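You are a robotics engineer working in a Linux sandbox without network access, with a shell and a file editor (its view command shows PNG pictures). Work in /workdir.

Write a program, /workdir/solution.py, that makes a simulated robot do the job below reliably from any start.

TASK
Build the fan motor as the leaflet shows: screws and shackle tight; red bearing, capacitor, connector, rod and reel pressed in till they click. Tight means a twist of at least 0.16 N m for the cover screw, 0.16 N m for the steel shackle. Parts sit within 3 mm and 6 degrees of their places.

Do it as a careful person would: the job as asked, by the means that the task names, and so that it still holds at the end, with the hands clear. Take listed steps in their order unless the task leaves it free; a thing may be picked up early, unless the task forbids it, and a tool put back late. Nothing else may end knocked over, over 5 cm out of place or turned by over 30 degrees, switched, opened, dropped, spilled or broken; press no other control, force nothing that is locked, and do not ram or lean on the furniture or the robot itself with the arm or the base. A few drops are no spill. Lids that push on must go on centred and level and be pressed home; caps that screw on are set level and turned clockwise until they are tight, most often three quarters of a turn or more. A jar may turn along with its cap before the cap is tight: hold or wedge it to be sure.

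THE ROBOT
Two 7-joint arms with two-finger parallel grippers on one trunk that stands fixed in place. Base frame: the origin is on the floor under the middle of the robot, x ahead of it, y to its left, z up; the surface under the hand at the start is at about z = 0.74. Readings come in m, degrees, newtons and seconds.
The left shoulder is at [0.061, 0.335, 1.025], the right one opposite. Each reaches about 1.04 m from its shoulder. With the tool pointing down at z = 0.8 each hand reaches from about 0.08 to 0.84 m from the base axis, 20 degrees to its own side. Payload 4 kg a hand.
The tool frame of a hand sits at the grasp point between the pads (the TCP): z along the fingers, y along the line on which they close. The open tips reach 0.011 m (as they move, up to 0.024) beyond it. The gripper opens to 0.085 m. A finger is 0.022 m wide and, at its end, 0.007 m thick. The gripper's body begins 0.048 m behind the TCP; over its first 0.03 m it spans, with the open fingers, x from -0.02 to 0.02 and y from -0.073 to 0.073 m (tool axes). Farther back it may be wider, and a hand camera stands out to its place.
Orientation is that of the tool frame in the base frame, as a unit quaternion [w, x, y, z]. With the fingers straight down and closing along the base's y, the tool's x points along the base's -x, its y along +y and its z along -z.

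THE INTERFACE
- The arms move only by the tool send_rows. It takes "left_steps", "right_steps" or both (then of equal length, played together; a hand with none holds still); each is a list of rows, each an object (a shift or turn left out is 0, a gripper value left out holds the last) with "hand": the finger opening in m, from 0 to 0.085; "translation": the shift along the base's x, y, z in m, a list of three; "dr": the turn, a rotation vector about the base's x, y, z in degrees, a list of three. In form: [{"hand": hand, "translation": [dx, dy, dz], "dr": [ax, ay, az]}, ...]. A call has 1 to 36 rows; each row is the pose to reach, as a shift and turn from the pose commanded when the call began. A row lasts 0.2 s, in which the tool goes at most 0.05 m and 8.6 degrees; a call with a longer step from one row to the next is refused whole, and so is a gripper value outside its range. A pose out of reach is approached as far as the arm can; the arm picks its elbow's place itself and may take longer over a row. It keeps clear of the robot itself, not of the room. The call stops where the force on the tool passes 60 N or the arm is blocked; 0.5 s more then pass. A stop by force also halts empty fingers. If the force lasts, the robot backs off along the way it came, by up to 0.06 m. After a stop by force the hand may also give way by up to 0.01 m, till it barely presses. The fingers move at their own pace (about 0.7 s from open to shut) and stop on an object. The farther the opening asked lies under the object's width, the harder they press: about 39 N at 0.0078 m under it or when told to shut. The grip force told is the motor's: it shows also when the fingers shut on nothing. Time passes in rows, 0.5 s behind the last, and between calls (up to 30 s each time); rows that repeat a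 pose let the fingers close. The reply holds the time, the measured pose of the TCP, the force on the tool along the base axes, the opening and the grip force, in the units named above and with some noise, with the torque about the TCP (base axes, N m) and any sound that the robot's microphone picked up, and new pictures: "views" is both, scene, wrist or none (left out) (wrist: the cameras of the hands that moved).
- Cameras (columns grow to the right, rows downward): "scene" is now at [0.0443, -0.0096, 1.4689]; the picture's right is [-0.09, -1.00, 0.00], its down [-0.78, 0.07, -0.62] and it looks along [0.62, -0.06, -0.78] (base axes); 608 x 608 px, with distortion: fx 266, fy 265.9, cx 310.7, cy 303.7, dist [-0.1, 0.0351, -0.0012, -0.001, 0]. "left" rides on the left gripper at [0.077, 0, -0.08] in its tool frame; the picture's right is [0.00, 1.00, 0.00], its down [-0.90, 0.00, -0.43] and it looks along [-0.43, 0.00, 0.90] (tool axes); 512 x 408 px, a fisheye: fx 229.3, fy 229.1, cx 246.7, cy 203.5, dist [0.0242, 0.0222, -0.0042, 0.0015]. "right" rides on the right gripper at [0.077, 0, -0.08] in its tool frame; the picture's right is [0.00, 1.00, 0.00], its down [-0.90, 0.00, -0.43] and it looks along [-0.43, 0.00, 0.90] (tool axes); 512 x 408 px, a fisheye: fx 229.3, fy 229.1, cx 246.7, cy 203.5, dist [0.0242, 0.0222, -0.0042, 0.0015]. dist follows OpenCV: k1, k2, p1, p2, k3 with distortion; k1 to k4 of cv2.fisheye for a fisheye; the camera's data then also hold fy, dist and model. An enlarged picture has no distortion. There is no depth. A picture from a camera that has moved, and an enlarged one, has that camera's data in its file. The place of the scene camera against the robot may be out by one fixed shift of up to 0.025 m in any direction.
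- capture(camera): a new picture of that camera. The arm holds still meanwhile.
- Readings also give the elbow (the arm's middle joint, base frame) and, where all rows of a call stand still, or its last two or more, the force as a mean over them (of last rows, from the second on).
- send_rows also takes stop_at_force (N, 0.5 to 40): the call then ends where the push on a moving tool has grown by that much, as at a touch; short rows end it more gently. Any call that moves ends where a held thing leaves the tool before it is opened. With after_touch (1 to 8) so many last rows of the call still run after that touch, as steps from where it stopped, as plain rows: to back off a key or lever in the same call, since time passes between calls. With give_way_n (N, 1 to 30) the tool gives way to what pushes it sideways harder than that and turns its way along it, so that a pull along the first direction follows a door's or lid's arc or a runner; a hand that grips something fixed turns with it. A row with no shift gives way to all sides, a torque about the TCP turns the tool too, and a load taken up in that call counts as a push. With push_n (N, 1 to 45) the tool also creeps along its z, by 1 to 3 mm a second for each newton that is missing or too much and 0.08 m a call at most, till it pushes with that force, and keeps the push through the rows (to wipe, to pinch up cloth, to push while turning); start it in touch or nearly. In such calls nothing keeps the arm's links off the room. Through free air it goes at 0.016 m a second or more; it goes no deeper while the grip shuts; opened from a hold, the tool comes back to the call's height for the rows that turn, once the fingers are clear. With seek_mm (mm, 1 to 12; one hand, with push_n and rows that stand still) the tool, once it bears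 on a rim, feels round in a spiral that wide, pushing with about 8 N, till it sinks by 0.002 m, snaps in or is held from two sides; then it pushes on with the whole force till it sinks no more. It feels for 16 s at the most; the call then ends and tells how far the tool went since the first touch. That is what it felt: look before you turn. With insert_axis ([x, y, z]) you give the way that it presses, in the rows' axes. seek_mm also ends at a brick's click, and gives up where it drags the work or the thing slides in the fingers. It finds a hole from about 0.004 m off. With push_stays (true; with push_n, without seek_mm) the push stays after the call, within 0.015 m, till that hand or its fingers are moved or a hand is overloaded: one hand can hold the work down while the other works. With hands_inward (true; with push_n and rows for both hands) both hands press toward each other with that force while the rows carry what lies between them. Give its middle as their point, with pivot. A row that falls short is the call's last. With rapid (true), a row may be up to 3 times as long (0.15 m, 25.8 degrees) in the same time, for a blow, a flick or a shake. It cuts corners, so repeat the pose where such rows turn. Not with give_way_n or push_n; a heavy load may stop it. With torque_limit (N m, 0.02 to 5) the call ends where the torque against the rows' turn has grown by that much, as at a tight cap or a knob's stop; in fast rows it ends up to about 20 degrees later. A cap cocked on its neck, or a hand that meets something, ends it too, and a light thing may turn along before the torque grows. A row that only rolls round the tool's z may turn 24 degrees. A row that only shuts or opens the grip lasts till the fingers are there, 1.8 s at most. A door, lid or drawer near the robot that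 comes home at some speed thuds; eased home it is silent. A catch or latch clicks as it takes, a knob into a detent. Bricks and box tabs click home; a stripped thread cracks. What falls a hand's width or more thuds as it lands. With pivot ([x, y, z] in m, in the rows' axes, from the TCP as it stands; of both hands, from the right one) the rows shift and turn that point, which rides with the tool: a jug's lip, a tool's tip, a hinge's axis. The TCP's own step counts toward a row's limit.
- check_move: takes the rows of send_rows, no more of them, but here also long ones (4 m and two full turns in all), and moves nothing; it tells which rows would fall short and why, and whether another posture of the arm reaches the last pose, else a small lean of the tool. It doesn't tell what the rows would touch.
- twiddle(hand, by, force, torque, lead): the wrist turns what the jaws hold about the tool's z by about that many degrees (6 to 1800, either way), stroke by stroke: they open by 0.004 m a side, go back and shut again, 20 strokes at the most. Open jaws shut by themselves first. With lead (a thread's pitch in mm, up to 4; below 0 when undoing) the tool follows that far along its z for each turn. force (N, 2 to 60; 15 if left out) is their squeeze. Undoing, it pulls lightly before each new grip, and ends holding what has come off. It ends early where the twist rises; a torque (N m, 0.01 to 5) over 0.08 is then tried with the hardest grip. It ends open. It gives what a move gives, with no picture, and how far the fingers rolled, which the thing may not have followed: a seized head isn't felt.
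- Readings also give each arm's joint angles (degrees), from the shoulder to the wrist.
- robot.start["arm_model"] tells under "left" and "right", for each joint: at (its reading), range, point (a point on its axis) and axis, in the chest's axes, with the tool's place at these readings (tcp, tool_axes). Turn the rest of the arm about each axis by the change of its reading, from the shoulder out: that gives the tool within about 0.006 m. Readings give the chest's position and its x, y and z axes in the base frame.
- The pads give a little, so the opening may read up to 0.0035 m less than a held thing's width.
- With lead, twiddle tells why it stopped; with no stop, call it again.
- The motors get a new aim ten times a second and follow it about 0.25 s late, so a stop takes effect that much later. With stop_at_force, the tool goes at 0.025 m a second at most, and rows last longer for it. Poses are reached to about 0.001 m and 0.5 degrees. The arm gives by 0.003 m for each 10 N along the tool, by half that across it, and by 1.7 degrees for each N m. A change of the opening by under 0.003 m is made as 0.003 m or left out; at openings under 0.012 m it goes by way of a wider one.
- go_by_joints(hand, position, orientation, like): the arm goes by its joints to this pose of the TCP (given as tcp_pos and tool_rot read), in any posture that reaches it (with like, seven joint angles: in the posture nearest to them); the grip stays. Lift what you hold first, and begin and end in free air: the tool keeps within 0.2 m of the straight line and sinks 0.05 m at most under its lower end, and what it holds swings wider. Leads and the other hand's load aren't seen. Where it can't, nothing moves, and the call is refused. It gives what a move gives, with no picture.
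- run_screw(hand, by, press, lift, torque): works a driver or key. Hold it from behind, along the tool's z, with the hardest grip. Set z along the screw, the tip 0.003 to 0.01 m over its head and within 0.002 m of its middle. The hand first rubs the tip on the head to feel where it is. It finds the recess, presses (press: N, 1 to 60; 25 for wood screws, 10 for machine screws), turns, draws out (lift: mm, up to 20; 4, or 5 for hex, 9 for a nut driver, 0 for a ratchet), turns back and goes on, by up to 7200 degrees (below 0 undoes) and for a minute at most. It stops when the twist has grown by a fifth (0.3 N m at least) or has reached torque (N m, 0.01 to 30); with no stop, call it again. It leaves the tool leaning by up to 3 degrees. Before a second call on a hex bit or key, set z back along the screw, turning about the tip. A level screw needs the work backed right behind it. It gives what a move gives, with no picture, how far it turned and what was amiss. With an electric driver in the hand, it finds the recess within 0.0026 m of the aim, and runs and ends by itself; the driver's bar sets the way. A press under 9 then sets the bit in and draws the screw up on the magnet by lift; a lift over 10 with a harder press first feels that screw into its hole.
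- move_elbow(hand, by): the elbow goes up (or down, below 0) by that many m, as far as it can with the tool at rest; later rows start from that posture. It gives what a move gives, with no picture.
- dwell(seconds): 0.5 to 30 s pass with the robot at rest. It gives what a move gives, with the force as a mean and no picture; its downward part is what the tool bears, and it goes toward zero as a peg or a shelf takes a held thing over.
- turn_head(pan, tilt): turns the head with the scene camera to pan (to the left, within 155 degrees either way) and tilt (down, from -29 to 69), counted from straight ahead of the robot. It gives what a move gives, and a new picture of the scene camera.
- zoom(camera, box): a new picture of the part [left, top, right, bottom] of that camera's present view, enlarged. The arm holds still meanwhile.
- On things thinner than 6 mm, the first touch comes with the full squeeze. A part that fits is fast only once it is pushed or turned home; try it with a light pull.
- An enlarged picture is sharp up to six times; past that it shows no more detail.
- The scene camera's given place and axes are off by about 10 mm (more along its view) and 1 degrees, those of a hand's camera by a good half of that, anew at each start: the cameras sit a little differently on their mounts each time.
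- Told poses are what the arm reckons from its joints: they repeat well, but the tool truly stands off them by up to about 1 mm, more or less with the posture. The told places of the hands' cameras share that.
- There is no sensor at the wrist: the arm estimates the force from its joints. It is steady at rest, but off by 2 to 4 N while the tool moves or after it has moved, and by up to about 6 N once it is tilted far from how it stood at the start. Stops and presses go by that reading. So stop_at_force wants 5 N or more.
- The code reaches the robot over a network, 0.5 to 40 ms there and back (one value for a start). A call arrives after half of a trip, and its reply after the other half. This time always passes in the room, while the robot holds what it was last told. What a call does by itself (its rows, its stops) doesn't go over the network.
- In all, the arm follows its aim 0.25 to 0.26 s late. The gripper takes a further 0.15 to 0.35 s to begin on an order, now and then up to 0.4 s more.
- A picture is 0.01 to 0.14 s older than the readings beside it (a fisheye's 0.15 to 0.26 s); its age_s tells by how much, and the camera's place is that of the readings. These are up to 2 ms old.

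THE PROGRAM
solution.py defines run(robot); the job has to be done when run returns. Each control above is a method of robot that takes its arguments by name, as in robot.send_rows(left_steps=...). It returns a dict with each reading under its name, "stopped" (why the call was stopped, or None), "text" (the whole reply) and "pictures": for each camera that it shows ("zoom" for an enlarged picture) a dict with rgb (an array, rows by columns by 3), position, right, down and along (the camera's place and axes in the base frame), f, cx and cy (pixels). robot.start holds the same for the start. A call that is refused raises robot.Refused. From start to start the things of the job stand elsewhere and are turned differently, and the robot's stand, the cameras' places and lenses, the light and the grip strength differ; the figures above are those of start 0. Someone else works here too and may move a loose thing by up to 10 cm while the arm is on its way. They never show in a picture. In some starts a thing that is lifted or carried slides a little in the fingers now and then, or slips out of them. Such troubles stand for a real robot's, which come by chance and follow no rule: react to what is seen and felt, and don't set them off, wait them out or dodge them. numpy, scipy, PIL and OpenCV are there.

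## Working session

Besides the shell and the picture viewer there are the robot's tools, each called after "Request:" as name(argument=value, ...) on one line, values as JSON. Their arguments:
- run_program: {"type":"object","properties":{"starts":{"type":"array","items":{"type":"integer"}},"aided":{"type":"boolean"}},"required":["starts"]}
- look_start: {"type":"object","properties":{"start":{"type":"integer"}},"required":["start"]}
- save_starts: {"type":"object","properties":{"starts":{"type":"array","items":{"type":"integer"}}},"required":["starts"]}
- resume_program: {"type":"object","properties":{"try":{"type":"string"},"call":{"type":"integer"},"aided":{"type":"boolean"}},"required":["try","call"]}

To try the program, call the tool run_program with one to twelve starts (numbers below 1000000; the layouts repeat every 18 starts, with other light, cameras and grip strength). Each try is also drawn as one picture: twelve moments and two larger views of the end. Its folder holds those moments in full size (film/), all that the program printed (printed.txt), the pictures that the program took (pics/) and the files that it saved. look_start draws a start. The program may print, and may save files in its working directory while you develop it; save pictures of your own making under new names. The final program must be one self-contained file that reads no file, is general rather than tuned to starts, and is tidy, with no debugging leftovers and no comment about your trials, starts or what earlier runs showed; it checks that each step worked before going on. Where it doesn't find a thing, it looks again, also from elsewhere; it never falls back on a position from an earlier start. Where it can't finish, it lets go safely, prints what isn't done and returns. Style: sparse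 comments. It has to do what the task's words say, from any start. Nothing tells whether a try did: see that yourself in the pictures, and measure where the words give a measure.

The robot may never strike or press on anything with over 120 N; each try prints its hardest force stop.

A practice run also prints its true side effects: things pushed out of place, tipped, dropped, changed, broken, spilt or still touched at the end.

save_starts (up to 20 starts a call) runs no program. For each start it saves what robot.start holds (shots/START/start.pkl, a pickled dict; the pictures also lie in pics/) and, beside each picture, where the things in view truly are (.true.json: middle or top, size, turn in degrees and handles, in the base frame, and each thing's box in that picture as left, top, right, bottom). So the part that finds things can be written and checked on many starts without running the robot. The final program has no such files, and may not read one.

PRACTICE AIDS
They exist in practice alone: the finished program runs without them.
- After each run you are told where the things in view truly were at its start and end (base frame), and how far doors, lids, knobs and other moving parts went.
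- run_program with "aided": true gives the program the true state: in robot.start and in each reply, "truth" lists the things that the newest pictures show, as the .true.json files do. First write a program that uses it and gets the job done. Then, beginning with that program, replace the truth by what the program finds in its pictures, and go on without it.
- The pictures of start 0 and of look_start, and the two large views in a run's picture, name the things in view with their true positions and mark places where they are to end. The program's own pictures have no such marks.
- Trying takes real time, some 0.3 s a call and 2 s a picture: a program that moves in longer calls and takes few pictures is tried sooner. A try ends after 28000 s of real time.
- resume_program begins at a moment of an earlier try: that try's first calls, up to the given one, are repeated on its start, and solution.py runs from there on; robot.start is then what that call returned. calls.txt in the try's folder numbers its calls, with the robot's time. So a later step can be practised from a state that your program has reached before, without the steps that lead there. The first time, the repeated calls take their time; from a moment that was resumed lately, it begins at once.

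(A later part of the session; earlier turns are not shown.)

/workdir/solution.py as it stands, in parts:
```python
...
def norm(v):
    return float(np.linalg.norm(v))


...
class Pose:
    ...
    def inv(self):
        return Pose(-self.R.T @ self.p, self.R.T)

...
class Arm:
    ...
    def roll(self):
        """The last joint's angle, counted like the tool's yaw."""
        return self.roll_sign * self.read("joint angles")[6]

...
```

```bash
cd /workdir; cat /tmp/cn.py; echo ------; cat /tmp/cn2.py; echo -----; sed -n 1,116p src/b_parts.py
```

```text
import re,glob,sys
for f in sorted(glob.glob('/workdir/runs/03[3-4]*/log.txt')):
    L=open(f).read().splitlines(); out=[]; cur=''
    for l in L:
        m=re.search(r'== fitting the (.*)',l)
        if m: cur=m.group(1)
        if '== ' in l and not m: cur=''
        if cur!=sys.argv[1]: continue
        m=re.search(r'settled.*err \[([^\]]*)\] T t(\S+) y(\S+)',l)
        if m: out.append('err(%s) t%s y%s'%(' '.join(m.group(1).split()),m.group(2),m.group(3)))
        m=re.search(r'(lowered \d+|pushed|pressed) \[([^\]]*)\].*\[([^\]]*)\]',l)
        if m: out.append('%s %s F%.0f'%(m.group(1)[:3],m.group(2).split()[2],float(m.group(3).split()[2])))
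        if 'heard' in l: out.append(l.split()[-1].upper())
        m=re.search(r'study.*True \[[^\]]* (8[23]\d\.\d*) *\].*T t(\S+) y(\S+) z(\d+)',l)
        if m: out.append('[t%s y%s z%s]'%m.groups()[1:])
    if out: print(f[14:25].replace('_start',':'),*out)
------
import re,glob,sys,pickle,numpy as np
np.set_printoptions(precision=1,suppress=True)
N={'connector':'green connector','capacitor':'yellow capacitor'}
for name in N:
  print(name)
  for f in sorted(glob.glob('/workdir/runs/03[3-4]*/log.txt')):
    L=open(f).read().splitlines(); out=[]; cur=''; snap=False; act=''
    for l in L:
        if '== ' in l:
            if cur==name and act:
                c=int(l.split()[1][1:]); T={t['name']:t for t in pickle.load(open(f.replace('log.txt','s%04d.pkl'%c),'rb'))['state']['truth'][::-1]}
                a,b,s=T.get(N[name]),T.get('white bracket'),T.get('copper stator')
                if a and b:
                    y=np.radians(b['yaw']+90); d=(np.array(a['centre'])-b['centre'])*1000; d=np.array([np.cos(y)*d[0]+np.sin(y)*d[1],-np.sin(y)*d[0]+np.cos(y)*d[1],d[2]])
                    out.append('%s(%.1f %.1f %.0f|y%d t%d/%d/%d)%s'%(act,*d,(a['yaw']-b['yaw']+90)%180-90,a['tilt'],b['tilt'],s['tilt'] if s else -1,'SNAP' if snap else ''))
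            m=re.search(r'== fitting the (.*)',l); cur=m.group(1) if m else ''; snap=False; act=''
        if 'lowered' in l: act='I'
        if 'pressed' in l and not act: act='P'
        if 'heard: snap' in l: snap=True
    if out: print(f[14:25].replace('_start',':'),*out)
-----
# ---------------------------------------------------------------- the parts, with z up and the origin at the foot

EAR_ANGLES = (180, 60, -60)
EAR_RADIUS = 85.0
EARS = [Pose(EAR_RADIUS * turn(Z, a) @ X - 3 * Z) for a in EAR_ANGLES]  # loose screws on the upper cover
UPRIGHT = Pose(R=[[0, 0, 1], [1, 0, 0], [0, 1, 0]])


def ears(z0, z1, hole):
    side = [(77.5, -11.7), (91, -9.45), (92.6, -8.7), (93.6, -7.4), (93.9, -6)]
    ear = prism(side + [(x, -y) for x, y in side[::-1]], z0, z1)
    return [moved(s, Pose(R=turn(Z, a))) for a in EAR_ANGLES for s in (ear, spot(EAR_RADIUS, 0, z1, hole, 24))]


def circle_of(count, radius, phase=0.0):
    return [radius * turn(Z, phase + 360 * i / count)[:2, 0] for i in range(count)]


def race(outer, seal, bore, height):
    return Shape(1.2, lathe([(outer - 0.8, 0), (outer, 1), (outer, height - 1), (outer - 0.8, height),
                             (seal[0], height), (seal[1], height), (bore + 0.8, height), (bore, height - 1),
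                             (bore, 0.5)], 32))


def pocket(y, half_x, half_y, z0, z1):
    return [box(-half_x - 1.5, half_x + 1.5, y + s * half_y - 0.75 + 0.75 * s, y + s * half_y + 0.75 + 0.75 * s, z0, z1)
            for s in (-1, 1)] + [box(s * (half_x + 0.75) - 0.75, s * (half_x + 0.75) + 0.75, y - half_y, y + half_y, z0, z1)
                                 for s in (-1, 1)]


def fork(x0, x1):
    prong = [(3.4, 36), (14.9, 36), (12, 49.7), (5.8, 49.7), (3.4, 45.3)]
    return [moved(s, UPRIGHT) for s in (prism(prong, x0, x1), prism([(-y, z) for y, z in prong[::-1]], x0, x1),
                                        box(-14.9, 14.9, 18.9, 36, x0, x1))]


POCKETS = {"capacitor": -26.0, "connector": 24.0}
DOTS = {"capacitor": (-10, 10), "connector": (-9, 0, 9)}
SHAPES = {
    "base": Shape(3, lathe([(0, 0), (52, 0), (79.2, 18.3), (79.2, 29), (75.7, 29), (74.5, 27.7), (74.5, 21.4),
                            (64.1, 21.5), (50.5, 4), (22, 3), (22.1, 8.8), (17.1, 8.8), (16.3, 3), (0, 3)], 48),
                  *ears(19, 29, 2.8)),
    "red bearing": race(16, (13, 9.2), 6.2, 10),
    "ring": Shape(3, lathe([(74, 0), (74, 11.5), (74, 14), (61.3, 14), (61.3, 11.5), (61.3, 0)], 48)),
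    "stator": Shape(2, lathe([(0, 0), (6, 0), (6, 15), (59.6, 15), (59.6, 29.2), (9.5, 29.2), (9.5, 34.4),
                              (7.4, 34.4), (7.4, 92.8), (6, 94.3), (0, 94.3)], 32)),
    "spacer": Shape(1.2, lathe([(11.4, 0), (11.4, 8), (8.5, 8), (7.75, 7), (7.75, 1), (8.5, 0)], 32)),
    "blue bearing": race(17.5, (14.5, 10.8), 7.75, 11),
    "cover": Shape(3, lathe([(79.2, 0), (79.2, 10.4), (68, 10.4), (53.2, 24.2), (24.1, 24.2), (24.1, 35),
                             (12.15, 35), (12.15, 32), (19, 32), (19, 21), (52, 21), (74.5, 7), (74.5, 0)], 48),
                   *ears(0, 4, 3.25), *[spot(x, y, 24.2, 3.3) for x, y in circle_of(12, 39.6)]),
    "screw": Shape(0.6, lathe([(0, 0), (1.9, 0), (2.4, 0.6), (2.4, 12), (4.5, 12), (4.5, 15), (3.5, 16.1), (0, 16.1)], 16, smooth=(2,))),
    "bracket": Shape(2, lathe([(11.6, 0), (11.6, 6), (42.2, 6), (42.2, 9.3), (11.6, 9.3), (11.6, 18.6), (8.6, 18.6),
                               (7.8, 17.8), (7.8, 0)], 32),
                     *pocket(POCKETS["capacitor"], 18.3, 8.8, 9.3, 13.3),
                     *pocket(POCKETS["connector"], 14.3, 6.8, 9.3, 13.3)),
    "capacitor": Shape(1.5, box(-18, 18, -8.5, 8.5, 0, 26), *[spot(x, 0, 26, 1.8) for x in DOTS["capacitor"]]),
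    "connector": Shape(1.2, box(-14, 14, -6.5, 6.5, 0, 18), *[spot(x, 0, 18, 2.2) for x in DOTS["connector"]]),
    "rod": Shape(2, lathe([(0, 0), (13.4, 0), (13.4, 43), (10.25, 43), (10.25, 123.5), (5.8, 123.5), (5.8, 138.5),
                           (0, 138.5)])),
    "canopy": Shape(2.5, lathe([(51, 0), (48.2, 35.4), (17.9, 57.8), (17.9, 78), (11.5, 78), (10.9, 77), (10.9, 56),
                                (46, 34), (49, 0)], 40)),
    "shackle": Shape(1.5, lathe([(0, 0), (13.9, 0), (13.9, 16)]), box(-14.5, 14.5, -14.9, 14.9, 16, 18.9),
                     *fork(11.5, 14.5), *fork(-14.5, -11.5)),
    "reel": Shape(1.2, lathe([(0, 0), (2.9, 0), (2.9, 7.5), (15, 7.5), (16.7, 9), (16.7, 13), (14, 18), (16.7, 23),
                              (16.7, 27), (15, 28.5), (2.9, 28.5), (2.9, 36), (0, 36)], 32, smooth=(4, 5, 7, 8))),
    "driver": Shape(2, lathe([(0, 0), (0.8, 0), (2.85, 4), (2.95, 15), (2.95, 102.7)], 16, smooth=(1, 2)),
                    squeezed(lathe([(0, 102.7), (9.9, 102.7), (12.9, 105.2), (13.9, 110.7), (12.8, 126.1), (16.2, 145),
                                    (16.9, 166), (17, 188), (16.3, 197), (9.5, 202.5), (0, 204)],
                                   smooth=(1, 2, 3, 5, 6, 8, 9)), (0.91, 1, 1))),
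}
SHAPES["bit"] = Shape(0.5, lathe([(0, 15), (2.95, 15), (2.95, 50)]),
                      prism([point for pair in zip(circle_of(4, 3), circle_of(4, 1.15, 45)) for point in pair], 4, 15))
SCREWS = ("screw 1", "screw 2", "screw 3")
SHAPES.update(dict.fromkeys(SCREWS, SHAPES["screw"]))

# The board's origin is the middle of its top; the leaflet's is the middle of its foot.
STRIP_HOLES = np.array([(-75, -210 + y, 0.0) for y in (35, 0, -35)])
SHAPES["board"] = Shape(6, box(-160, 160, -390, 390, -12, 0), box(-84, -66, -257.5, -162.5, 0, 8),
                        box(-87, -63, -289, -284.5, 0, 4.5), box(-87, -63, -315.5, -311, 0, 4.5),
                        moved(lathe([(35, 0), (35, 8.4), (20, 8.4), (20, 0)]), Pose((-85, 150, 0))),
                        moved(lathe([(50, 0), (50, 17), (30, 17), (30, 0)]), Pose((85, 180, 0))))
SHAPES["leaflet"] = Shape(6, moved(box(0, 2, -210, 210, 0, 297), Pose(Z, turn(Y, 27))))
BASE_ON_BOARD = Pose((-35, 0, 0))


def finger_tip(width):
    """How far the tips reach beyond the TCP."""
    return np.sqrt(57.15 ** 2 - (width / 2 - 6.2) ** 2) - 33.3


def hand_boxes(width, play=0):
    """The hand as boxes in the tool's frame, from the pads back; play is how much farther each finger opens."""
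    gap, wide, tip = width / 2, width / 2 + play, finger_tip(width)
    finger = [(-11, 11, gap, wide + 6.5, tip - 37.5, tip), (-7.5, 7.5, gap + 6.5, wide + 13.5, tip - 40, tip - 6),
              (-17.5, 17.5, gap + 1, wide + 34, tip - 56, tip - 39), (-19.5, 19.5, gap + 10, 63 + wide / 3, -95, tip - 54)]
    fingers = [(b[0], b[1], *sorted((s * b[2], s * b[3])), b[4], b[5]) for b in finger for s in (1, -1)]
    return np.array(fingers + [(-15, 15, -30, 30, -100, -48), (-38, 38, -38, 38, -180, -98),
                               (-56, -29, -21, 21, -123, -83), (30, 101, -17, 17, -126, -81),
                               (30, 84, -46, 46, -174, -130), (-46, 46, -46, 46, -340, -180)], float)


def hand_triangles(width):
    return np.concatenate([box(*b).triangles for b in hand_boxes(width)[:9] + [-0.6, 0.6] * 3])


@functools.lru_cache(None)
def hand_points(width, play, thorough=True):
    """Points on the fingers, and more widely spaced ones on the rest of the hand."""
    clouds = []
    for limits, spacing in zip(hand_boxes(width, play).reshape(-1, 3, 2), [3] * 4 + [5] * 2 + [12] * 8):
        counts = np.ceil(np.ptp(limits, axis=1) / spacing).astype(int) + 1 if thorough else np.full(3, 2)
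        index = np.indices(counts).reshape(3, -1).T
        index = index[((index == 0) | (index == counts - 1)).any(1)]
        clouds.append((limits[:, 0] + index / (counts - 1) * np.ptp(limits, axis=1)).astype(np.float32))
    return np.vstack(clouds[:6]), np.vstack(clouds[6:])
```

```bash
cd /workdir; python3 /tmp/cn.py connector 2>&1 | cut -c1-200 | head -150
```

```text
033:39 err(-0.3 1.8 -0.9) t2 y-90.0 low 0.2 F7 SNAP pus -1.5 F24 [t0 y-90.0 z821]
033:41 err(1.8 -0.4 0.4) t2 y-91.0 low -2. F2 POP pus -10.3 F24 SNAP [t0 y-91.0 z814]
033:44 err(-0.9 -0.1 0.5) t1 y-89.0 low 0.5 F6 pus -0.9 F24 pre -1.3 F24 pre -1.4 F41 [t4 y-94.0 z820] pre -1.6 F24 pre -1.6 F42 [t0 y-94.0 z822] pre -1.3 F24 pre -1.6 F41 [t0 y-94.0 z822]
033:47 err(-0.1 -0.5 0.4) t2 y-89.0 low 0.5 F2 SNAP pus -1.3 F23 [t0 y-89.0 z821]
033:48 err(-1.4 -0.9 -0.1) t2 y-91.0 low -0. F4 pus -1.1 F23 pre -1.6 F26 pre -1.7 F42 [t0 y-98.0 z822] pre -1.7 F26 pre -1.9 F42 [t0 y-99.0 z822] SNAP pre -2. F24 [t0 y-98.0 z821]
034:55 err(0.1 -0.5 0.7) t2 y-89.0 low 0.3 F5 pus -1.2 F19 pre -1.7 F20 pre -1.8 F38 [t0 y-86.0 z822] pre -2.3 F25 SNAP pre -2.7 F33 [t0 y-80.0 z821] err(-0.1 -2.3 6.5) t5 y-88.0 low 4. F2 low 3.9 F1 
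034:58 err(-0. 0.7 0.3) t2 y84.0 low 0.8 F3 SNAP pus -1.2 F19 [t0 y84.0 z821]
034:59 err(0.4 0.6 1.7) t3 y89.0 low 1.8 F2 SNAP pus -0.4 F15 [t0 y89.0 z821]
034:61 err(-0. 0.8 -0.4) t0 y-100.0 low -0.1 F6 pus -1.6 F21 pre -1.3 F20 pre -1.3 F38 [t0 y-101.0 z822] pre -1. F20 pre -1.3 F38 [t0 y-99.0 z822] pre -1.1 F21 pre -1.2 F38 [t0 y-98.0 z822]
034:62 err(0.5 0.7 1.9) t5 y86.0 low 1.7 F6 pus 0.2 F18 pre -1.6 F18 pre -1.5 F36 [t4 y86.0 z820] pre -1.3 F19 SNAP pre -1.9 F31 [t0 y90.0 z821]
034:66 [t0 y-90.0 z752] err(0.6 1.1 2.8) t1 y87.0 low 2.5 F1 pus 0.2 F22 pre -2.2 F22 SNAP pre -2.5 F31 [t4 y88.0 z819]
034:68 err(-0.6 -0.2 -1.2) t1 y-91.0 low 0.2 F7 pus -1.1 F19 pre -0.3 F20 pre -0.4 F37 [t3 y-90.0 z820] pre -0.4 F20 pre -0.6 F37 [t0 y-89.0 z822] pre -0.5 F19 pre -0.4 F37 [t3 y-88.0 z821]
034:69 err(-0.5 -1.6 0.5) t2 y-92.0 low -0.3 F4 pus -1.5 F18 pre -1.9 F18 pre -2. F35 SNAP [t0 y-91.0 z821]
034:70 err(-2.3 0.6 1.7) t3 y84.0 low 0.8 F3 SNAP pus -1. F17 [t0 y83.0 z821]
034:71 err(1.2 0.4 0.2) t2 y88.0 low 0.7 F2 SNAP pus -1.4 F18 [t0 y88.0 z821]
```

```bash
cd /workdir; for r in 034_start61 034_start68 034_start55; do echo "#### $r"; awk '/== .*fitting the connector/{p=1} /== .*fitting the capacitor/{p=0} p' runs/$r/log.txt | grep -E "==|lowered|pushed|pressed|on top|heard|plan" | cut -c1-170; done; head -3 runs/034_start61/calls.txt | cut -c1-200; wc -l runs/034_start61/calls.txt; cat dev/resume.py; cat dev/build.py
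```

```text
#### 034_start61
1819s c1004 k191 == fitting the connector
1830s c1012 k193 plan connector left False 18.00 [  0.  -18.8   9. ] [-0.  0. -1.] [-0.  0. -1.] [452.  252.2 758.7]
1854s c1028 k196 == fitting the connector
1867s c1037 k198 plan connector right False 28.00 [ -0.  -19.9  28. ] [ 0.   0.8 -0.6] [ 0.   0.6 -0.8] [ 476.  -146.   752.2]
1905s c1062 k201 == fitting the connector
1912s c1071 k203 plan connector right True 28.00 [ 0.   0.  30.3] [-0.  0. -1.] [ 0.  0. -1.] [441.4  35.6 820.7]
1936s c1088 k208   lowered 7 [ 0.2  0.9 -0.1] -3 3.80 [-0.8 -0.8  6.4]
1941s c1091 k208   pushed [-0.2  1.  -1.6] [ 0.1  0.1 20.8] 1
1951s c1098 k208   on top [0.6 0.9 0.2]
1956s c1101 k208   pressed [ 0.2  1.1 -1.3] [ 1.5  0.8 20.2] 0
1961s c1104 k208   pressed [-0.2  0.7 -1.3] [ 1.3  1.7 37.8] 0
1965s c1107 k208 == fitting the connector
1981s c1118 k210   on top [0.3 1.3 0.4]
1986s c1121 k210   pressed [-0.2  1.4 -1. ] [ 2.2  1.9 19.8] 0
1991s c1124 k210   pressed [-0.6  1.4 -1.3] [ 2.5  2.  37.6] 0
1995s c1127 k210 == fitting the connector
2011s c1138 k212   on top [0.7 1.  0.3]
2016s c1141 k212   pressed [ 0.3  1.8 -1.1] [ 1.9 -1.1 20.7] 0
2022s c1144 k212   pressed [ 0.   1.2 -1.2] [ 2.2  0.4 37.5] 0
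2026s c1147 k212 == fitting the connector
#### 034_start68
1619s c944 k167 == fitting the connector
1631s c953 k169 plan connector left False 28.00 [ 0.  21.   5.3] [ 0.2 -0.  -1. ] [-0.  -0.2 -1. ] [500.  251.2 757.9]
1660s c973 k172 == fitting the connector
1665s c980 k174 plan connector left False 28.00 [ -0.  -18.3   9. ] [-0.  0. -1.] [ 0.  0. -1.] [509.2 242.  757.9]
1691s c999 k177 == fitting the connector
1700s c1007 k179 plan connector right False 28.00 [ -0.  -19.9  28. ] [ 0.8 -0.  -0.6] [ 0.   0.6 -0.8] [ 521.  -142.   751.4]
1757s c1038 k182 == fitting the connector
1764s c1047 k184 plan connector right True 28.00 [ 0.   0.  30.3] [ 0.  0. -1.] [ 0.  0. -1.] [486.4  36.2 819.7]
1797s c1068 k189   lowered 7 [-0.2  0.6  0.2] -3 3.80 [1.2 0.3 6.8]
1802s c1071 k189   pushed [-0.8  1.4 -1.1] [ 0.9  1.5 19. ] 0
1816s c1080 k189   on top [0.6 0.2 0.7]
1821s c1083 k189   pressed [-0.1 -0.2 -0.3] [ 1.7  1.1 20.2] 0
1826s c1086 k189   pressed [-0.7 -0.5 -0.4] [ 2.4  2.  36.9] 0
1830s c1089 k189 == fitting the connector
1841s c1098 k191   on top [0.5 0.3 0.8]
1846s c1101 k191   pressed [ 0.   0.8 -0.4] [ 1.9  1.8 19.9] 0
1852s c1104 k191   pressed [-0.8  0.5 -0.6] [ 3.3  2.7 36.9] 0
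1856s c1107 k191 == fitting the connector
1867s c1116 k193   on top [0.7 1.  0.9]
1872s c1119 k193   pressed [-0.8  1.6 -0.5] [ 2.5  2.5 19.1] 0
1877s c1122 k193   pressed [-1.5  1.2 -0.4] [ 3.6  3.2 37.2] 0
1881s c1125 k193 == fitting the connector
#### 034_start55
1892s c1094 k213 == fitting the connector
1915s c1109 k215 plan connector right False 18.00 [-0.  18.8  9. ] [ 0.  0. -1.] [ 0. -0. -1.] [509.4 181.  759.8]
1943s c1128 k218 == fitting the connector
1961s c1140 k220 plan connector right False 28.00 [ -0.  -19.9  28. ] [-0.4  0.7 -0.6] [-0.3  0.6 -0.8] [424.  -46.  753.3]
1998s c1164 k223 == fitting the connector
2006s c1174 k225 plan connector right True 28.00 [ 0.   0.  30.3] [-0.  0. -1.] [ 0.  0. -1.] [385.5 134.6 821.6]
2042s c1196 k230   lowered 7 [0.4 0.8 0.3] -3 3.80 [-1.2  0.4  5.2]
2048s c1199 k230   pushed [-0.7  0.8 -1.2] [ 0.1  3.8 18.6] 0
2060s c1207 k230   on top [ 0.2  1.1 -0.3]
2065s c1210 k230   pressed [-0.3  1.1 -1.7] [ 0.7  3.7 19.9] 0
2070s c1213 k230   pressed [-0.9  0.7 -1.8] [ 1.7  4.  37.9] 0
2074s c1216 k230 == fitting the connector
2096s c1229 k232   on top [ 0.3 -0.  -0.4]
2102s c1232 k232   pressed [-0.9  1.8 -2.3] [ 1.3  2.9 24.6] 0
2103s c1233 k232     heard: snap
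2103s c1233 k232   pressed [-1.   2.2 -2.7] [ 0.9  2.7 33.2] 1
2107s c1236 k232 == fitting the connector
2112s c1243 k234 plan connector left True 28.00 [ 0.   0.  30.3] [-0. -0. -1.] [-0. -0. -1.] [386.  134.8 821.6]
2141s c1263 k239   lowered 7 [ 0.2 -0.1  4. ] -1.34 3.80 [-0.6  0.5  2. ]
2142s c1264 k239   lowered 11 [ 0.4 -0.1  3.9] -1.34 3.80 [-1.5  1.3  1.2]
2159s c1265 k239   lowered 0 [ 1.2 -1.2  3.3] -1.34 3.80 [0.1 4.8 9.1]
2172s c1273 k239   on top [ 0.2 -0.  -1.5]
2177s c1276 k239   pressed [-0.3  1.  -2.1] [ 0.   3.1 23.6] 0
2182s c1279 k239   pressed [-1.   1.9 -2.3] [ 0.5  3.  42. ] 0
2186s c1282 k239 == fitting the connector
1 3.1 s send_rows
2 6.1 s send_rows
3 7.8 s send_rows
1307 runs/034_start61/calls.txt
def _unplain(x):
    if isinstance(x,(tuple,list)) and len(x)==3 and isinstance(x[0],str) and x[0]=='P': return Pose(x[1],x[2])
    if isinstance(x,dict): return {k:_unplain(v) for k,v in x.items()}
    if isinstance(x,list): return [_unplain(v) for v in x]
    return x
def restore(job,d,robot=None):
    d=_unplain(d); readings=dict(d['readings']); job.arms=[]
    for a in d['arms']:
        arm=Arm.__new__(Arm); vars(arm).update(a,robot=robot,readings=readings); arm.load=arm.load and Load(*arm.load); job.arms.append(arm)
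    job.failed=defaultdict(list); job.driver_rest=job.driver_grasp=None; vars(job).update(d['job']); job.failed=defaultdict(list,job.failed); job.bench=Bench(d['places']['board']); job.bench.places.update(d['places']); job.bench.backdrop=d['floor']
    job.views=[]; job.finder,job.places=Finder(job.bench),job.bench.places
    return d
if '_SAVED' in globals():
    import base64,zlib
    _mount=Job.mount; Job.mount=lambda self,step: step.name in self.mounted or _mount(self,step)
    _tighten=Job.drive_screws; Job.drive_screws=lambda self: not self.untight or _tighten(self)
    def _init(self,robot): self._robot=robot
    def _begin(self):
        robot=vars(self).pop('_robot'); _STATE.update(restore(self,pickle.loads(zlib.decompress(base64.b64decode(_SAVED))),robot)['state'])
    Job.__init__=_init; Job.begin=_begin
import glob,sys,re,base64,zlib
mode=sys.argv[1] if len(sys.argv)>1 else 'dev'
parts=[open(f).read() for f in sorted(glob.glob('/workdir/src/*.py'))]
s='\n\n'.join(parts); extras=sys.argv[2:]
if mode=='final':
    s=''.join(l for l in s.splitlines(True) if not l.rstrip().endswith('#dev'))
else:
    s+='\n\n'+open('/workdir/dev/devlog.py').read()
    if mode=='resume':
        s+='\n_SAVED=%r\n'%base64.b64encode(zlib.compress(open(f'/workdir/runs/{extras[0]}/s{int(extras[1]):04d}.pkl','rb').read()))+open('/workdir/dev/resume.py').read(); extras=extras[2:]
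    for extra in extras: s+='\n\n'+open(extra).read()
open('/workdir/solution.py','w').write(s); compile(s,'solution.py','exec'); print(len(s.splitlines()),'lines')
```

```bash
cd /workdir; python3 /tmp/cn.py capacitor 2>&1 | cut -c1-200 | head -20; python3 /tmp/cn.py "red bearing" | cut -c1-160| head -30;  python3 /tmp/cn.py rod | cut -c1-160| head -20;  python3 /tmp/cn.py reel | cut -c1-160| head -20
```

```text
033:39 err(0.7 1.1 -1.2) t3 y90.0 low 0.3 F3 SNAP pus -2.3 F23 [t0 y90.0 z821]
033:47 err(-1.1 0.6 0.5) t1 y91.0 low 0.6 F1 pus -1.1 F24 pre -0.6 F25 SNAP pre -0.8 F41 [t0 y92.0 z821]
033:48 err(-1.6 -0.5 0.) t4 y-95.0 low -0.5 F4 POP pus -1.8 F23 SNAP [t0 y-95.0 z821]
034:55 err(1.6 -2.1 0.3) t4 y-90.0 low -0.4 F6 SNAP pus -1.8 F18 [t0 y-90.0 z821]
034:59 err(1.9 -0.3 0.) t2 y90.0 low 0.3 F2 SNAP pus -1.7 F15 [t0 y91.0 z821]
034:62 err(1.5 2.7 1.2) t1 y89.0 low 0.7 F5 pus -0.6 F17 pre -0.8 F19 pre -1.1 F34 [t0 y85.0 z822] pre -0.8 F19 SNAP pre -1.7 F33 [t0 y83.0 z821]
034:66 err(-1.8 0.6 1.1) t1 y88.0 low 1.1 F1 pus -1.2 F20 pre -1.8 F20 SNAP pre -2.4 F35 [t0 y90.0 z821]
034:68 err(0.5 0.6 -0.6) t4 y-90.0 low 1.2 F3 pus -0.5 F19 pre -0.4 F20 SNAP pre -0.9 F38 [t0 y-91.0 z821]
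034:69 err(0.8 -1.5 0.6) t4 y-89.0 low -0.6 F3 SNAP pus -2.1 F13 [t0 y-89.0 z821]
034:70 err(-1.5 0.7 1.6) t1 y84.0 low 0.5 F6 pus -0.9 F19 pre -2.4 F18 pre -2.5 F35 [t0 y80.0 z822] pre -2.4 F18 SNAP pre -3.3 F26 [t0 y78.0 z821]
034:71 err(0.2 1.5 0.3) t4 y88.0 low -0.2 F5 SNAP pus -1.1 F15 [t0 y88.0 z821]
033:37 err(-0.2 0.4 0.5) t0 y177.0 low 1.6 F2 SNAP pre -0.5 F25
033:39 err(-0.3 0.8 -0.6) t0 y-84.0 low 2.9 F1 SNAP pre 0.3 F26
033:40 err(0.3 -0.3 0.9) t1 y-89.0 low 2.4 F3 SNAP pre 0.1 F26
033:41 err(-0.5 -0.8 0.2) t0 y99.0 low 2.5 F3 SNAP pre 0.1 F25
033:42 err(0.8 0.5 -0.4) t0 y-85.0 low 1.8 F1 SNAP pre 0.1 F24
033:44 err(-0.1 0.9 0.1) t0 y-25.0 low 1.9 F1 SNAP pre -0.2 F25
033:45 err(1. -0.1 0.4) t0 y20.0 low 3.2 F5 SNAP pre 1.1 F25
033:46 err(-0.1 -1.3 0.4) t0 y-46.0 low 1.6 F1 SNAP pre -0. F24
033:47 err(-1. -1.1 0.2) t0 y-91.0 low 2.8 F2 SNAP pre 0.1 F24
033:48 err(0.1 -0. 0.7) t0 y72.0 low 2.4 F-0 SNAP pre -0.5 F24
033:49 err(0.6 -0.8 -0.) t0 y-91.0 low 1.6 F2 SNAP pre 0.2 F24
034:54 err(0.1 0.6 0.9) t0 y-88.0 low 1.5 F2 SNAP pre -0.6 F21
034:55 err(0.2 0.2 1.5) t0 y177.0 low 1.1 F3 SNAP pre -0.9 F21
034:56 err(-0.8 -0. 0.6) t0 y-92.0 low 1.5 F2 SNAP pre 0.3 F21
034:58 err(1. 0.5 0.9) t1 y-88.0 low 1.9 F3 SNAP pre -0.3 F21
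034:59 err(0.6 1.2 0.6) t0 y100.0 low 1.8 F0 SNAP pre -0.1 F19
034:61 err(0.6 0.3 -0.1) t0 y-90.0 low 1.8 F2 SNAP pre 0.1 F19
034:62 err(0.4 2.2 0.5) t1 y-23.0 low 1.7 F2 pre 0.7 F19 SNAP pre -0.3 F27
034:66 err(-0.1 0.3 0.9) t0 y74.0 low 1.6 F0 SNAP pre -0.5 F18
034:68 err(-0.2 0.6 -1.3) t1 y-93.0 low 2.2 F1 SNAP pre 0.5 F20
034:69 err(-0.7 0.2 0.2) t0 y114.0 low 1.6 F-0 SNAP pre -0.7 F20
034:70 err(-1.7 0.1 1.4) t0 y-90.0 low 1.2 F3 pre -0.7 F20 SNAP pre -1.4 F25
034:71 err(0.6 0.6 0.8) t0 y-91.0 low 1.9 F-0 SNAP pre -0.9 F20
033:37 [t0 y-90.0 z752] err(-0.6 0.4 0.3) t1 y-90.0 low 1.5 F1 SNAP pus -3. F21
033:39 [t0 y-90.0 z752] err(-0.7 1. 0.2) t0 y-89.0 low 1.7 F-0 SNAP pus -0.2 F22
033:41 [t0 y-90.0 z752] err(0.6 -0.7 -0.5) t0 y-93.0 low 1.1 F6 SNAP pus -0.4 F22
033:47 [t0 y-90.0 z752] err(-0.6 0.1 0.) t0 y-93.0 low 0.9 F-0 SNAP pus 0. F23
033:48 [t0 y-90.0 z752] err(-0.7 0.8 -0.3) t0 y-87.0 low 0.8 F0 POP pus -1. F21 SNAP
034:55 [t0 y-90.0 z752] err(0.7 -1. 1.5) t1 y-92.0 low 1.8 F2 SNAP pus 0.2 F17
034:59 [t0 y-48.0 z752] err(0.4 0.8 -0.2) t2 y-40.0 low 1.2 F1 SNAP pus -0.1 F19
034:62 [t0 y-89.0 z752] err(-0.4 0. 0.3) t0 y-88.0 low 1.2 F1 SNAP pus -0. F15
034:66 [t0 y-90.0 z752] err(-0.5 1. 1.3) t1 y-77.0 low 2.1 F-1 SNAP pus 0.8 F16
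034:68 [t0 y-90.0 z752] err(-0.2 0.7 -1.1) t0 y-91.0 low 1. F-0 SNAP pus -0.2 F18
034:69 [t0 y-108.0 z752] err(-1.3 0.5 0.2) t0 y-110.0 low 0.4 F2 SNAP pus -0.7 F19
034:70 [t0 y-90.0 z752] err(0.3 -0.3 1.2) t0 y-92.0 low 1.5 F1 SNAP pus 0.2 F17
034:71 [t0 y-90.0 z752] err(0.4 -0.2 0.7) t0 y-95.0 low 1.3 F2 SNAP pus 0.3 F16
033:37 err(-1.1 0.3 1.) t158 y-91.0 low 0. F1 SNAP pus -0.6 F23
033:39 err(-1.1 0.8 0.) t16 y-94.0 low -0.1 F3 SNAP pus -0.4 F24
033:41 err(1. -0.9 1.2) t1 y-87.0 low 0.6 F4 SNAP pus 0.4 F23
033:47 err(-0. -0.3 0.7) t1 y-90.0 low 0.8 F3 SNAP pre -0.7 F25
033:48 err(-0.4 0.3 1.5) t15 y-98.0 low 0.8 F4 SNAP pus 0.8 F23
034:55 err(0.1 -0.5 1.) t165 y-93.0 low -0.8 F5 SNAP pus -1.1 F18
034:62 err(0.8 0.7 0.5) t3 y6.0 low 0.3 F4 SNAP pus -0. F10
034:66 err(0.5 0.5 0.5) t14 y-104.0 low -0.5 F4 SNAP pus -0.9 F14
034:68 err(0.1 0.8 -0.) t1 y-72.0 low 1.7 F2 SNAP pus 1.1 F15
034:69 err(-0.3 0.8 2.) t0 y-69.0 low 2. F2 SNAP pus -0.7 F14
034:70 err(0.1 -2.6 3.4) t1 y-130.0 low 9. F0 SNAP low 1.7 F6 pus 1.8 F19
034:71 err(1.2 1. 0.8) t0 y-98.0 low -0. F3 SNAP pus -0.4 F17
```

```bash
cd /workdir; cat > /tmp/exp_head.py <<'EOF'
import numpy as np
from scipy.spatial.transform import Rotation as Rot
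np.set_printoptions(precision=1,suppress=True)
class H:
    def __init__(s,robot,side):
        s.r,s.side,s.last=robot,side,robot.start; s.aim=s.p.copy(); s.R=s.rot; s.p0=s.p.copy(); s.snap=False; s.out=open('exp.txt','a')
    @property
    def p(s): return np.array(s.last[s.side+'_tcp_pos'])*1000
    @property
    def rot(s): return Rot.from_quat(np.roll(s.last[s.side+'_tool_rot'],-1))
    @property
    def F(s): return np.array(s.last[s.side+'_wrist_force'])
    def go(s,tag,*steps,hand=None,**o):
        rows=[]
        for st in steps:
            d,r=(st if isinstance(st,tuple) else (st,[0,0,0]))
            rows.append(dict(translation=[x/1000 for x in d],dr=[float(x) for x in r],**({} if hand is None else {'hand':hand/1000})))
        s.last=s.r.send_rows(**{s.side+'_steps':rows},**o)
        h=[l for l in s.last['text'].splitlines() if l.startswith('heard')]
        if any('snap' in l for l in h): s.snap=True
        if tag or h: print(tag,s.p-s.p0,s.F,(s.rot*s.R.inv()).as_rotvec(degrees=True),'w%.1f'%(s.last[s.side+'_gripper_width']*1000),h,(s.last['stopped'] or '')[:30],file=s.out,flush=True)
    def truth(s):
        rep=s.r.capture(camera='scene')
        for t in rep.get('truth',[]):
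            if any(k in t['name'] for k in('connector','bracket','stator','capacitor')): print('  ',t['name'],t['centre'],t.get('yaw'),t.get('tilt'),file=s.out,flush=True)
EOF
cat /tmp/exp_head.py > solution.py; cat >> solution.py <<'EOF'
def run(robot):
    h=H(robot,'right'); out=h.p[:2]-np.array([61,-335]); out/=np.linalg.norm(out)
    way=np.array([-0.43*out[0],-0.43*out[1],-1.0])
    h.truth()
    for i in range(16):
        h.go('ramp',list(way),list(way))
        if h.snap or h.F[2]>48: break
    h.truth()
    if h.snap: return
    for tag,d,r in [('x+',[1.5,0,0],[0,0,0]),('x-',[-1.5,0,0],[0,0,0]),('y+',[0,1.5,0],[0,0,0]),('y-',[0,-1.5,0],[0,0,0]),('rx+',[0,0,0],[3,0,0]),('rx-',[0,0,0],[-3,0,0]),('ry+',[0,0,0],[0,3,0]),('ry-',[0,0,0],[0,-3,0]),('rz+',[0,0,0],[0,0,3]),('rz-',[0,0,0],[0,0,-3])]:
        h.go(tag,(d,r),(d,r))
        if h.snap: break
        h.go('',([-x for x in d],[-x for x in r]))
    h.truth()
EOF
```

```text
(no output)
```

Request:
resume_program(try="034_start61", call=1088, aided=true)

```text
start 61: the program ran to its end; ended at 1959 s after 30 calls; force stops 0; side effects: cf block is still touched; picture: runs/037_start61/film.png
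truly, at the start (base frame, m): rotor ring middle [0.392, 0.387, 0.759], turned -5.0 degrees; copper stator middle [0.573, 0.193, 0.802], turned 167.0 degrees; brass spacer middle [0.422, -0.148, 0.756], turned -164.0 degrees; blue bearing middle [0.531, -0.133, 0.757], turned 17.0 degrees; top motor cover middle [0.522, -0.265, 0.769], turned -90.0 degrees; white bracket middle [0.384, 0.16, 0.763], turned -90.0 degrees; brown canopy middle [0.564, 0.335, 0.791], turned -90.0 degrees; red bearing middle [0.584, 0.075, 0.757], turned -90.0 degrees; cover screw middle [0.296, -0.36, 0.743], turned 157.0 degrees; cover screw middle [0.394, -0.2, 0.76], turned -90.0 degrees; cover screw middle [0.394, -0.235, 0.76], turned -90.0 degrees; yellow capacitor middle [0.38, -0.127, 0.76], turned 25.0 degrees; green connector middle [0.297, -0.08, 0.753], turned 163.0 degrees; short down rod middle [0.584, -0.115, 0.821], turned -90.0 degrees; steel shackle middle [0.394, -0.345, 0.777], turned -90.0 degrees; rubber reel middle [0.394, -0.29, 0.769], turned -90.0 degrees
truly, at the end (base frame, m): rotor ring middle [0.436, 0.011, 0.781], turned -15.0 degrees; copper stator middle [0.435, 0.012, 0.805], turned 165.0 degrees; brass spacer middle [0.435, 0.012, 0.796], turned -173.0 degrees; blue bearing middle [0.436, 0.011, 0.805], turned 14.0 degrees; top motor cover middle [0.429, 0.012, 0.798], turned -100.0 degrees; white bracket middle [0.435, 0.012, 0.821], turned -101.0 degrees; brown canopy middle [0.564, 0.336, 0.791], turned -90.0 degrees; red bearing middle [0.435, 0.011, 0.761], turned -100.0 degrees; cover screw middle [0.464, -0.069, 0.781], turned 97.0 degrees; cover screw middle [0.351, 0.026, 0.781], turned 1.0 degrees; cover screw middle [0.49, 0.076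, 0.781], turned -171.0 degrees; yellow capacitor middle [0.38, -0.126, 0.76], turned -178.0 degrees; green connector middle [0.44, 0.036, 0.828], turned -100.0 degrees; short down rod middle [0.584, -0.114, 0.821], turned -90.0 degrees; steel shackle middle [0.394, -0.344, 0.777], turned -90.0 degrees; rubber reel middle [0.394, -0.289, 0.769], turned -90.0 degrees
```

```bash
cd /workdir; d=$(ls -d runs/* | tail -1); echo $d; cat $d/exp.txt
```

```text
runs/037_start61
   copper stator [0.436, 0.012, 0.804] 164.0 0
   white bracket [0.436, 0.012, 0.821] -102.0 4
   yellow capacitor [0.38, -0.126, 0.76] -176.0 90
   green connector [0.441, 0.036, 0.83] -100.0 0
ramp [ 0.   0.1 -0.2] [-0.3 -1.3  8.3] [ 0.1 -0.1 -0. ] w27.9 [] 
ramp [ 0.1  0.3 -0.4] [-0.3 -1.3  9.4] [ 0.1 -0.1 -0.2] w27.9 [] 
ramp [ 0.1  0.2 -0.4] [-0.4 -0.5  9.5] [ 0.1 -0.2 -0. ] w27.9 [] 
ramp [ 0.1  0.2 -0.5] [-0.6 -0.6 10.9] [ 0.1 -0.2 -0. ] w27.9 [] 
ramp [-0.2  0.6 -0.5] [ 0.1 -0.7 12.3] [ 0.2 -0.4 -0. ] w27.9 [] 
ramp [-0.3  0.5 -0.5] [ 0.2  0.4 13.5] [ 0.3 -0.4 -0. ] w27.9 [] 
ramp [-0.3  0.5 -0.8] [ 0.   0.2 14.9] [ 0.3 -0.4 -0. ] w27.9 [] 
ramp [-0.5  0.5 -0.9] [ 0.8  0.2 16.5] [ 0.4 -0.5 -0. ] w27.9 [] 
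ramp [-0.7  0.5 -1. ] [ 0.7  1.1 17.6] [ 0.5 -0.5 -0. ] w27.9 [] 
ramp [-0.5  0.6 -1.2] [ 0.5  0.8 19.3] [ 0.5 -0.5 -0. ] w27.9 [] 
ramp [-0.5  0.6 -1.2] [ 0.2  0.3 21.1] [ 0.5 -0.5 -0. ] w27.9 [] 
ramp [-0.5  0.6 -1.3] [ 0.2  0.4 21. ] [ 0.5 -0.5 -0. ] w27.9 [] 
ramp [-0.7  0.5 -1.3] [ 1.1  1.2 21.8] [ 0.7 -0.6 -0. ] w27.9 [] 
ramp [-0.7  0.5 -1.3] [ 0.9  0.9 23.3] [ 0.7 -0.6 -0. ] w27.9 [] 
ramp [-0.7  0.6 -1.4] [ 0.6  0.6 24.9] [ 0.7 -0.8 -0. ] w27.9 [] 
ramp [-0.7  0.5 -1.4] [ 0.1  1.3 26.3] [ 0.7 -0.7  0.1] w27.9 [] 
   copper stator [0.436, 0.012, 0.805] 164.0 1
   white bracket [0.436, 0.013, 0.821] -102.0 7
   yellow capacitor [0.38, -0.126, 0.76] -179.0 90
   green connector [0.441, 0.037, 0.828] -100.0 1
x+ [-0.6  0.5 -1.4] [-1.1  1.2 26.7] [ 0.7 -0.7  0.1] w27.9 [] 
x- [-0.9  0.4 -1.4] [ 2.5  1.7 25.6] [ 0.8 -1.  -0. ] w27.9 [] 
y+ [-0.8  0.6 -1.5] [-0.2 -1.  26.9] [ 0.6 -0.7 -0. ] w27.9 [] 
y- [-0.8  0.3 -1.5] [-0.3  3.  26.1] [ 1.  -0.8  0.1] w27.9 [] 
rx+ [-0.8 -0.9 -1.6] [-0.7  0.6 28.4] [ 3.4 -0.6  0.1] w27.9 [] 
rx- [-1.1  1.6 -2.4] [ 0.5  2.2 24.9] [-2.6 -0.5 -0. ] w27.9 ['heard: snap'] 
   copper stator [0.435, 0.012, 0.805] 165.0 1
   white bracket [0.435, 0.012, 0.821] -101.0 7
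   yellow capacitor [0.38, -0.126, 0.76] -178.0 90
   green connector [0.44, 0.036, 0.828] -100.0 4
```

```bash
cd /workdir; cat >> /tmp/exp_head.py <<'EOF'
def push(h,force):
    out=h.p[:2]-np.array([61,-335]); out/=np.linalg.norm(out); way=np.r_[0.13*out,0.3]; total=np.zeros(3)
    for _ in range(3):
        m=force-h.F[2]
        if m>2: h.go('push',*[list(-s*m*way) for s in (0.3,0.6,0.8,1,1,1)]); total-=m*way
        if h.snap: break
    return total
def rock(h,tag,axis,pivot,angles):
    rows=[]
    for a in angles:
        R=Rot.from_rotvec(axis*a,degrees=True); rows.append((list(R.apply(-pivot)+pivot),list(axis*a)))
    h.go(tag,*rows)
EOF
cat /tmp/exp_head.py > solution.py; cat >> solution.py <<'EOF'
def run(robot):
    h=H(robot,'right'); o=np.array([5,24,0.]); o/=np.linalg.norm(o); axis=np.cross([0,0,1],o)
    total=push(h,24); h.truth()
    for i in range(8):
        rock(h,'rock',axis,-12.4*o-[0,0,39.6],[1,1])
        if h.snap: break
    h.truth()
    rock(h,'back',axis,-12.4*o-[0,0,39.6],[-(i+1)/2,-i-1])
    h.go('up',*[list(-total*s) for s in (0.3,0.6,1,1)]); h.truth()
    h.go('up',[0,0,1],[0,0,1]); h.truth()
    h.go('open',[0,0,0],hand=38); h.go('away',[0,0,20],[0,0,40]); h.truth()
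EOF
```

```text
(no output)
```

Request:
resume_program(try="034_start61", call=1088, aided=true)

```text
start 61: the program ran to its end; ended at 1949 s after 16 calls; force stops 0; side effects: none; picture: runs/038_start61/film.png
truly, at the start (base frame, m): rotor ring middle [0.392, 0.387, 0.759], turned -5.0 degrees; copper stator middle [0.573, 0.193, 0.802], turned 167.0 degrees; brass spacer middle [0.422, -0.148, 0.756], turned -164.0 degrees; blue bearing middle [0.531, -0.133, 0.757], turned 17.0 degrees; top motor cover middle [0.522, -0.265, 0.769], turned -90.0 degrees; white bracket middle [0.384, 0.16, 0.763], turned -90.0 degrees; brown canopy middle [0.564, 0.335, 0.791], turned -90.0 degrees; red bearing middle [0.584, 0.075, 0.757], turned -90.0 degrees; cover screw middle [0.296, -0.36, 0.743], turned 157.0 degrees; cover screw middle [0.394, -0.2, 0.76], turned -90.0 degrees; cover screw middle [0.394, -0.235, 0.76], turned -90.0 degrees; yellow capacitor middle [0.38, -0.127, 0.76], turned 25.0 degrees; green connector middle [0.297, -0.08, 0.753], turned 163.0 degrees; short down rod middle [0.584, -0.115, 0.821], turned -90.0 degrees; steel shackle middle [0.394, -0.345, 0.777], turned -90.0 degrees; rubber reel middle [0.394, -0.29, 0.769], turned -90.0 degrees
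truly, at the end (base frame, m): copper stator middle [0.436, 0.011, 0.804], turned 164.0 degrees; top motor cover middle [0.429, 0.012, 0.798], turned -100.0 degrees; white bracket middle [0.436, 0.011, 0.82], turned -102.0 degrees; brown canopy middle [0.564, 0.336, 0.791], turned -90.0 degrees; cover screw middle [0.352, 0.026, 0.781], turned 1.0 degrees; cover screw middle [0.49, 0.077, 0.781], turned -171.0 degrees; yellow capacitor middle [0.38, -0.126, 0.76], turned -174.0 degrees; green connector middle [0.441, 0.035, 0.83], turned -101.0 degrees; short down rod middle [0.584, -0.114, 0.821], turned -90.0 degrees; steel shackle middle [0.394, -0.344, 0.777], turned -90.0 degrees; rubber reel middle [0.394, -0.289, 0.769], turned -90.0 degrees; lower motor cover middle [0.428, 0.013, 0.766], turned -100.0 degrees; fan job board middle [0.47, 0.011, 0.754], turned -90.0 degrees; cross screwdriver middle [0.338, -0.263, 0.767], turned -90.0 degrees; fan leaflet middle [0.792, 0.092, 0.873], turned -85.0 degrees
```

```bash
cd /workdir; d=$(ls -d runs/* | tail -1); echo $d; grep -v -E "stator|capacitor" $d/exp.txt
```

```text
runs/038_start61
push [-0.2  0.2 -0.4] [ 0.1  0.  13.3] [ 0.3 -0.4 -0. ] w27.9 [] 
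push [-0.5  0.3 -0.8] [ 0.7 -0.1 16. ] [ 0.4 -0.5 -0. ] w27.9 [] 
push [-0.4  0.6 -1.1] [ 0.1  0.1 20.8] [ 0.4 -0.5 -0. ] w27.9 [] 
   white bracket [0.436, 0.013, 0.821] -102.0 6
   green connector [0.441, 0.037, 0.829] -100.0 1
rock [-0.2  1.1 -1.2] [ 0.5 -0.5 20.5] [-0.4 -0.3  0.1] w27.9 [] 
rock [-0.1  1.5 -1.5] [ 0.5 -0.1 20.2] [-1.4 -0.1 -0.2] w27.9 [] 
rock [-0.1  1.6 -1.9] [ 0.2 -0.2 20.2] [-2.4  0.4 -0.2] w27.9 ['heard: snap'] 
   white bracket [0.436, 0.013, 0.821] -102.0 6
   green connector [0.441, 0.037, 0.828] -101.0 2
back [-0.8  0.3 -1.8] [ 0.4  0.7 19.8] [ 0.2 -0.6 -0. ] w27.9 [] 
up [-0.4 -0.1 -0.9] [-0.9 -0.9  4.8] [-0.3  0.  -0.1] w27.9 [] 
   white bracket [0.436, 0.011, 0.82] -102.0 2
   green connector [0.441, 0.036, 0.829] -100.0 2
up [-0.4 -0.2 -0.9] [-0.8 -0.9  4.2] [-0.3  0.  -0.1] w27.9 [] 
   white bracket [0.436, 0.011, 0.82] -102.0 2
   green connector [0.441, 0.036, 0.829] -100.0 2
open [-0.3 -0.1 -2.2] [-0.3 -1.1  2. ] [-0.3  0.2 -0.1] w38.0 [] 
away [-0.3 -0.3 37.6] [ 0.3 -1.   0.1] [-0.3  0.2 -0.1] w38.0 [] 
   white bracket [0.436, 0.011, 0.82] -102.0 0
   green connector [0.441, 0.035, 0.83] -101.0 0
```

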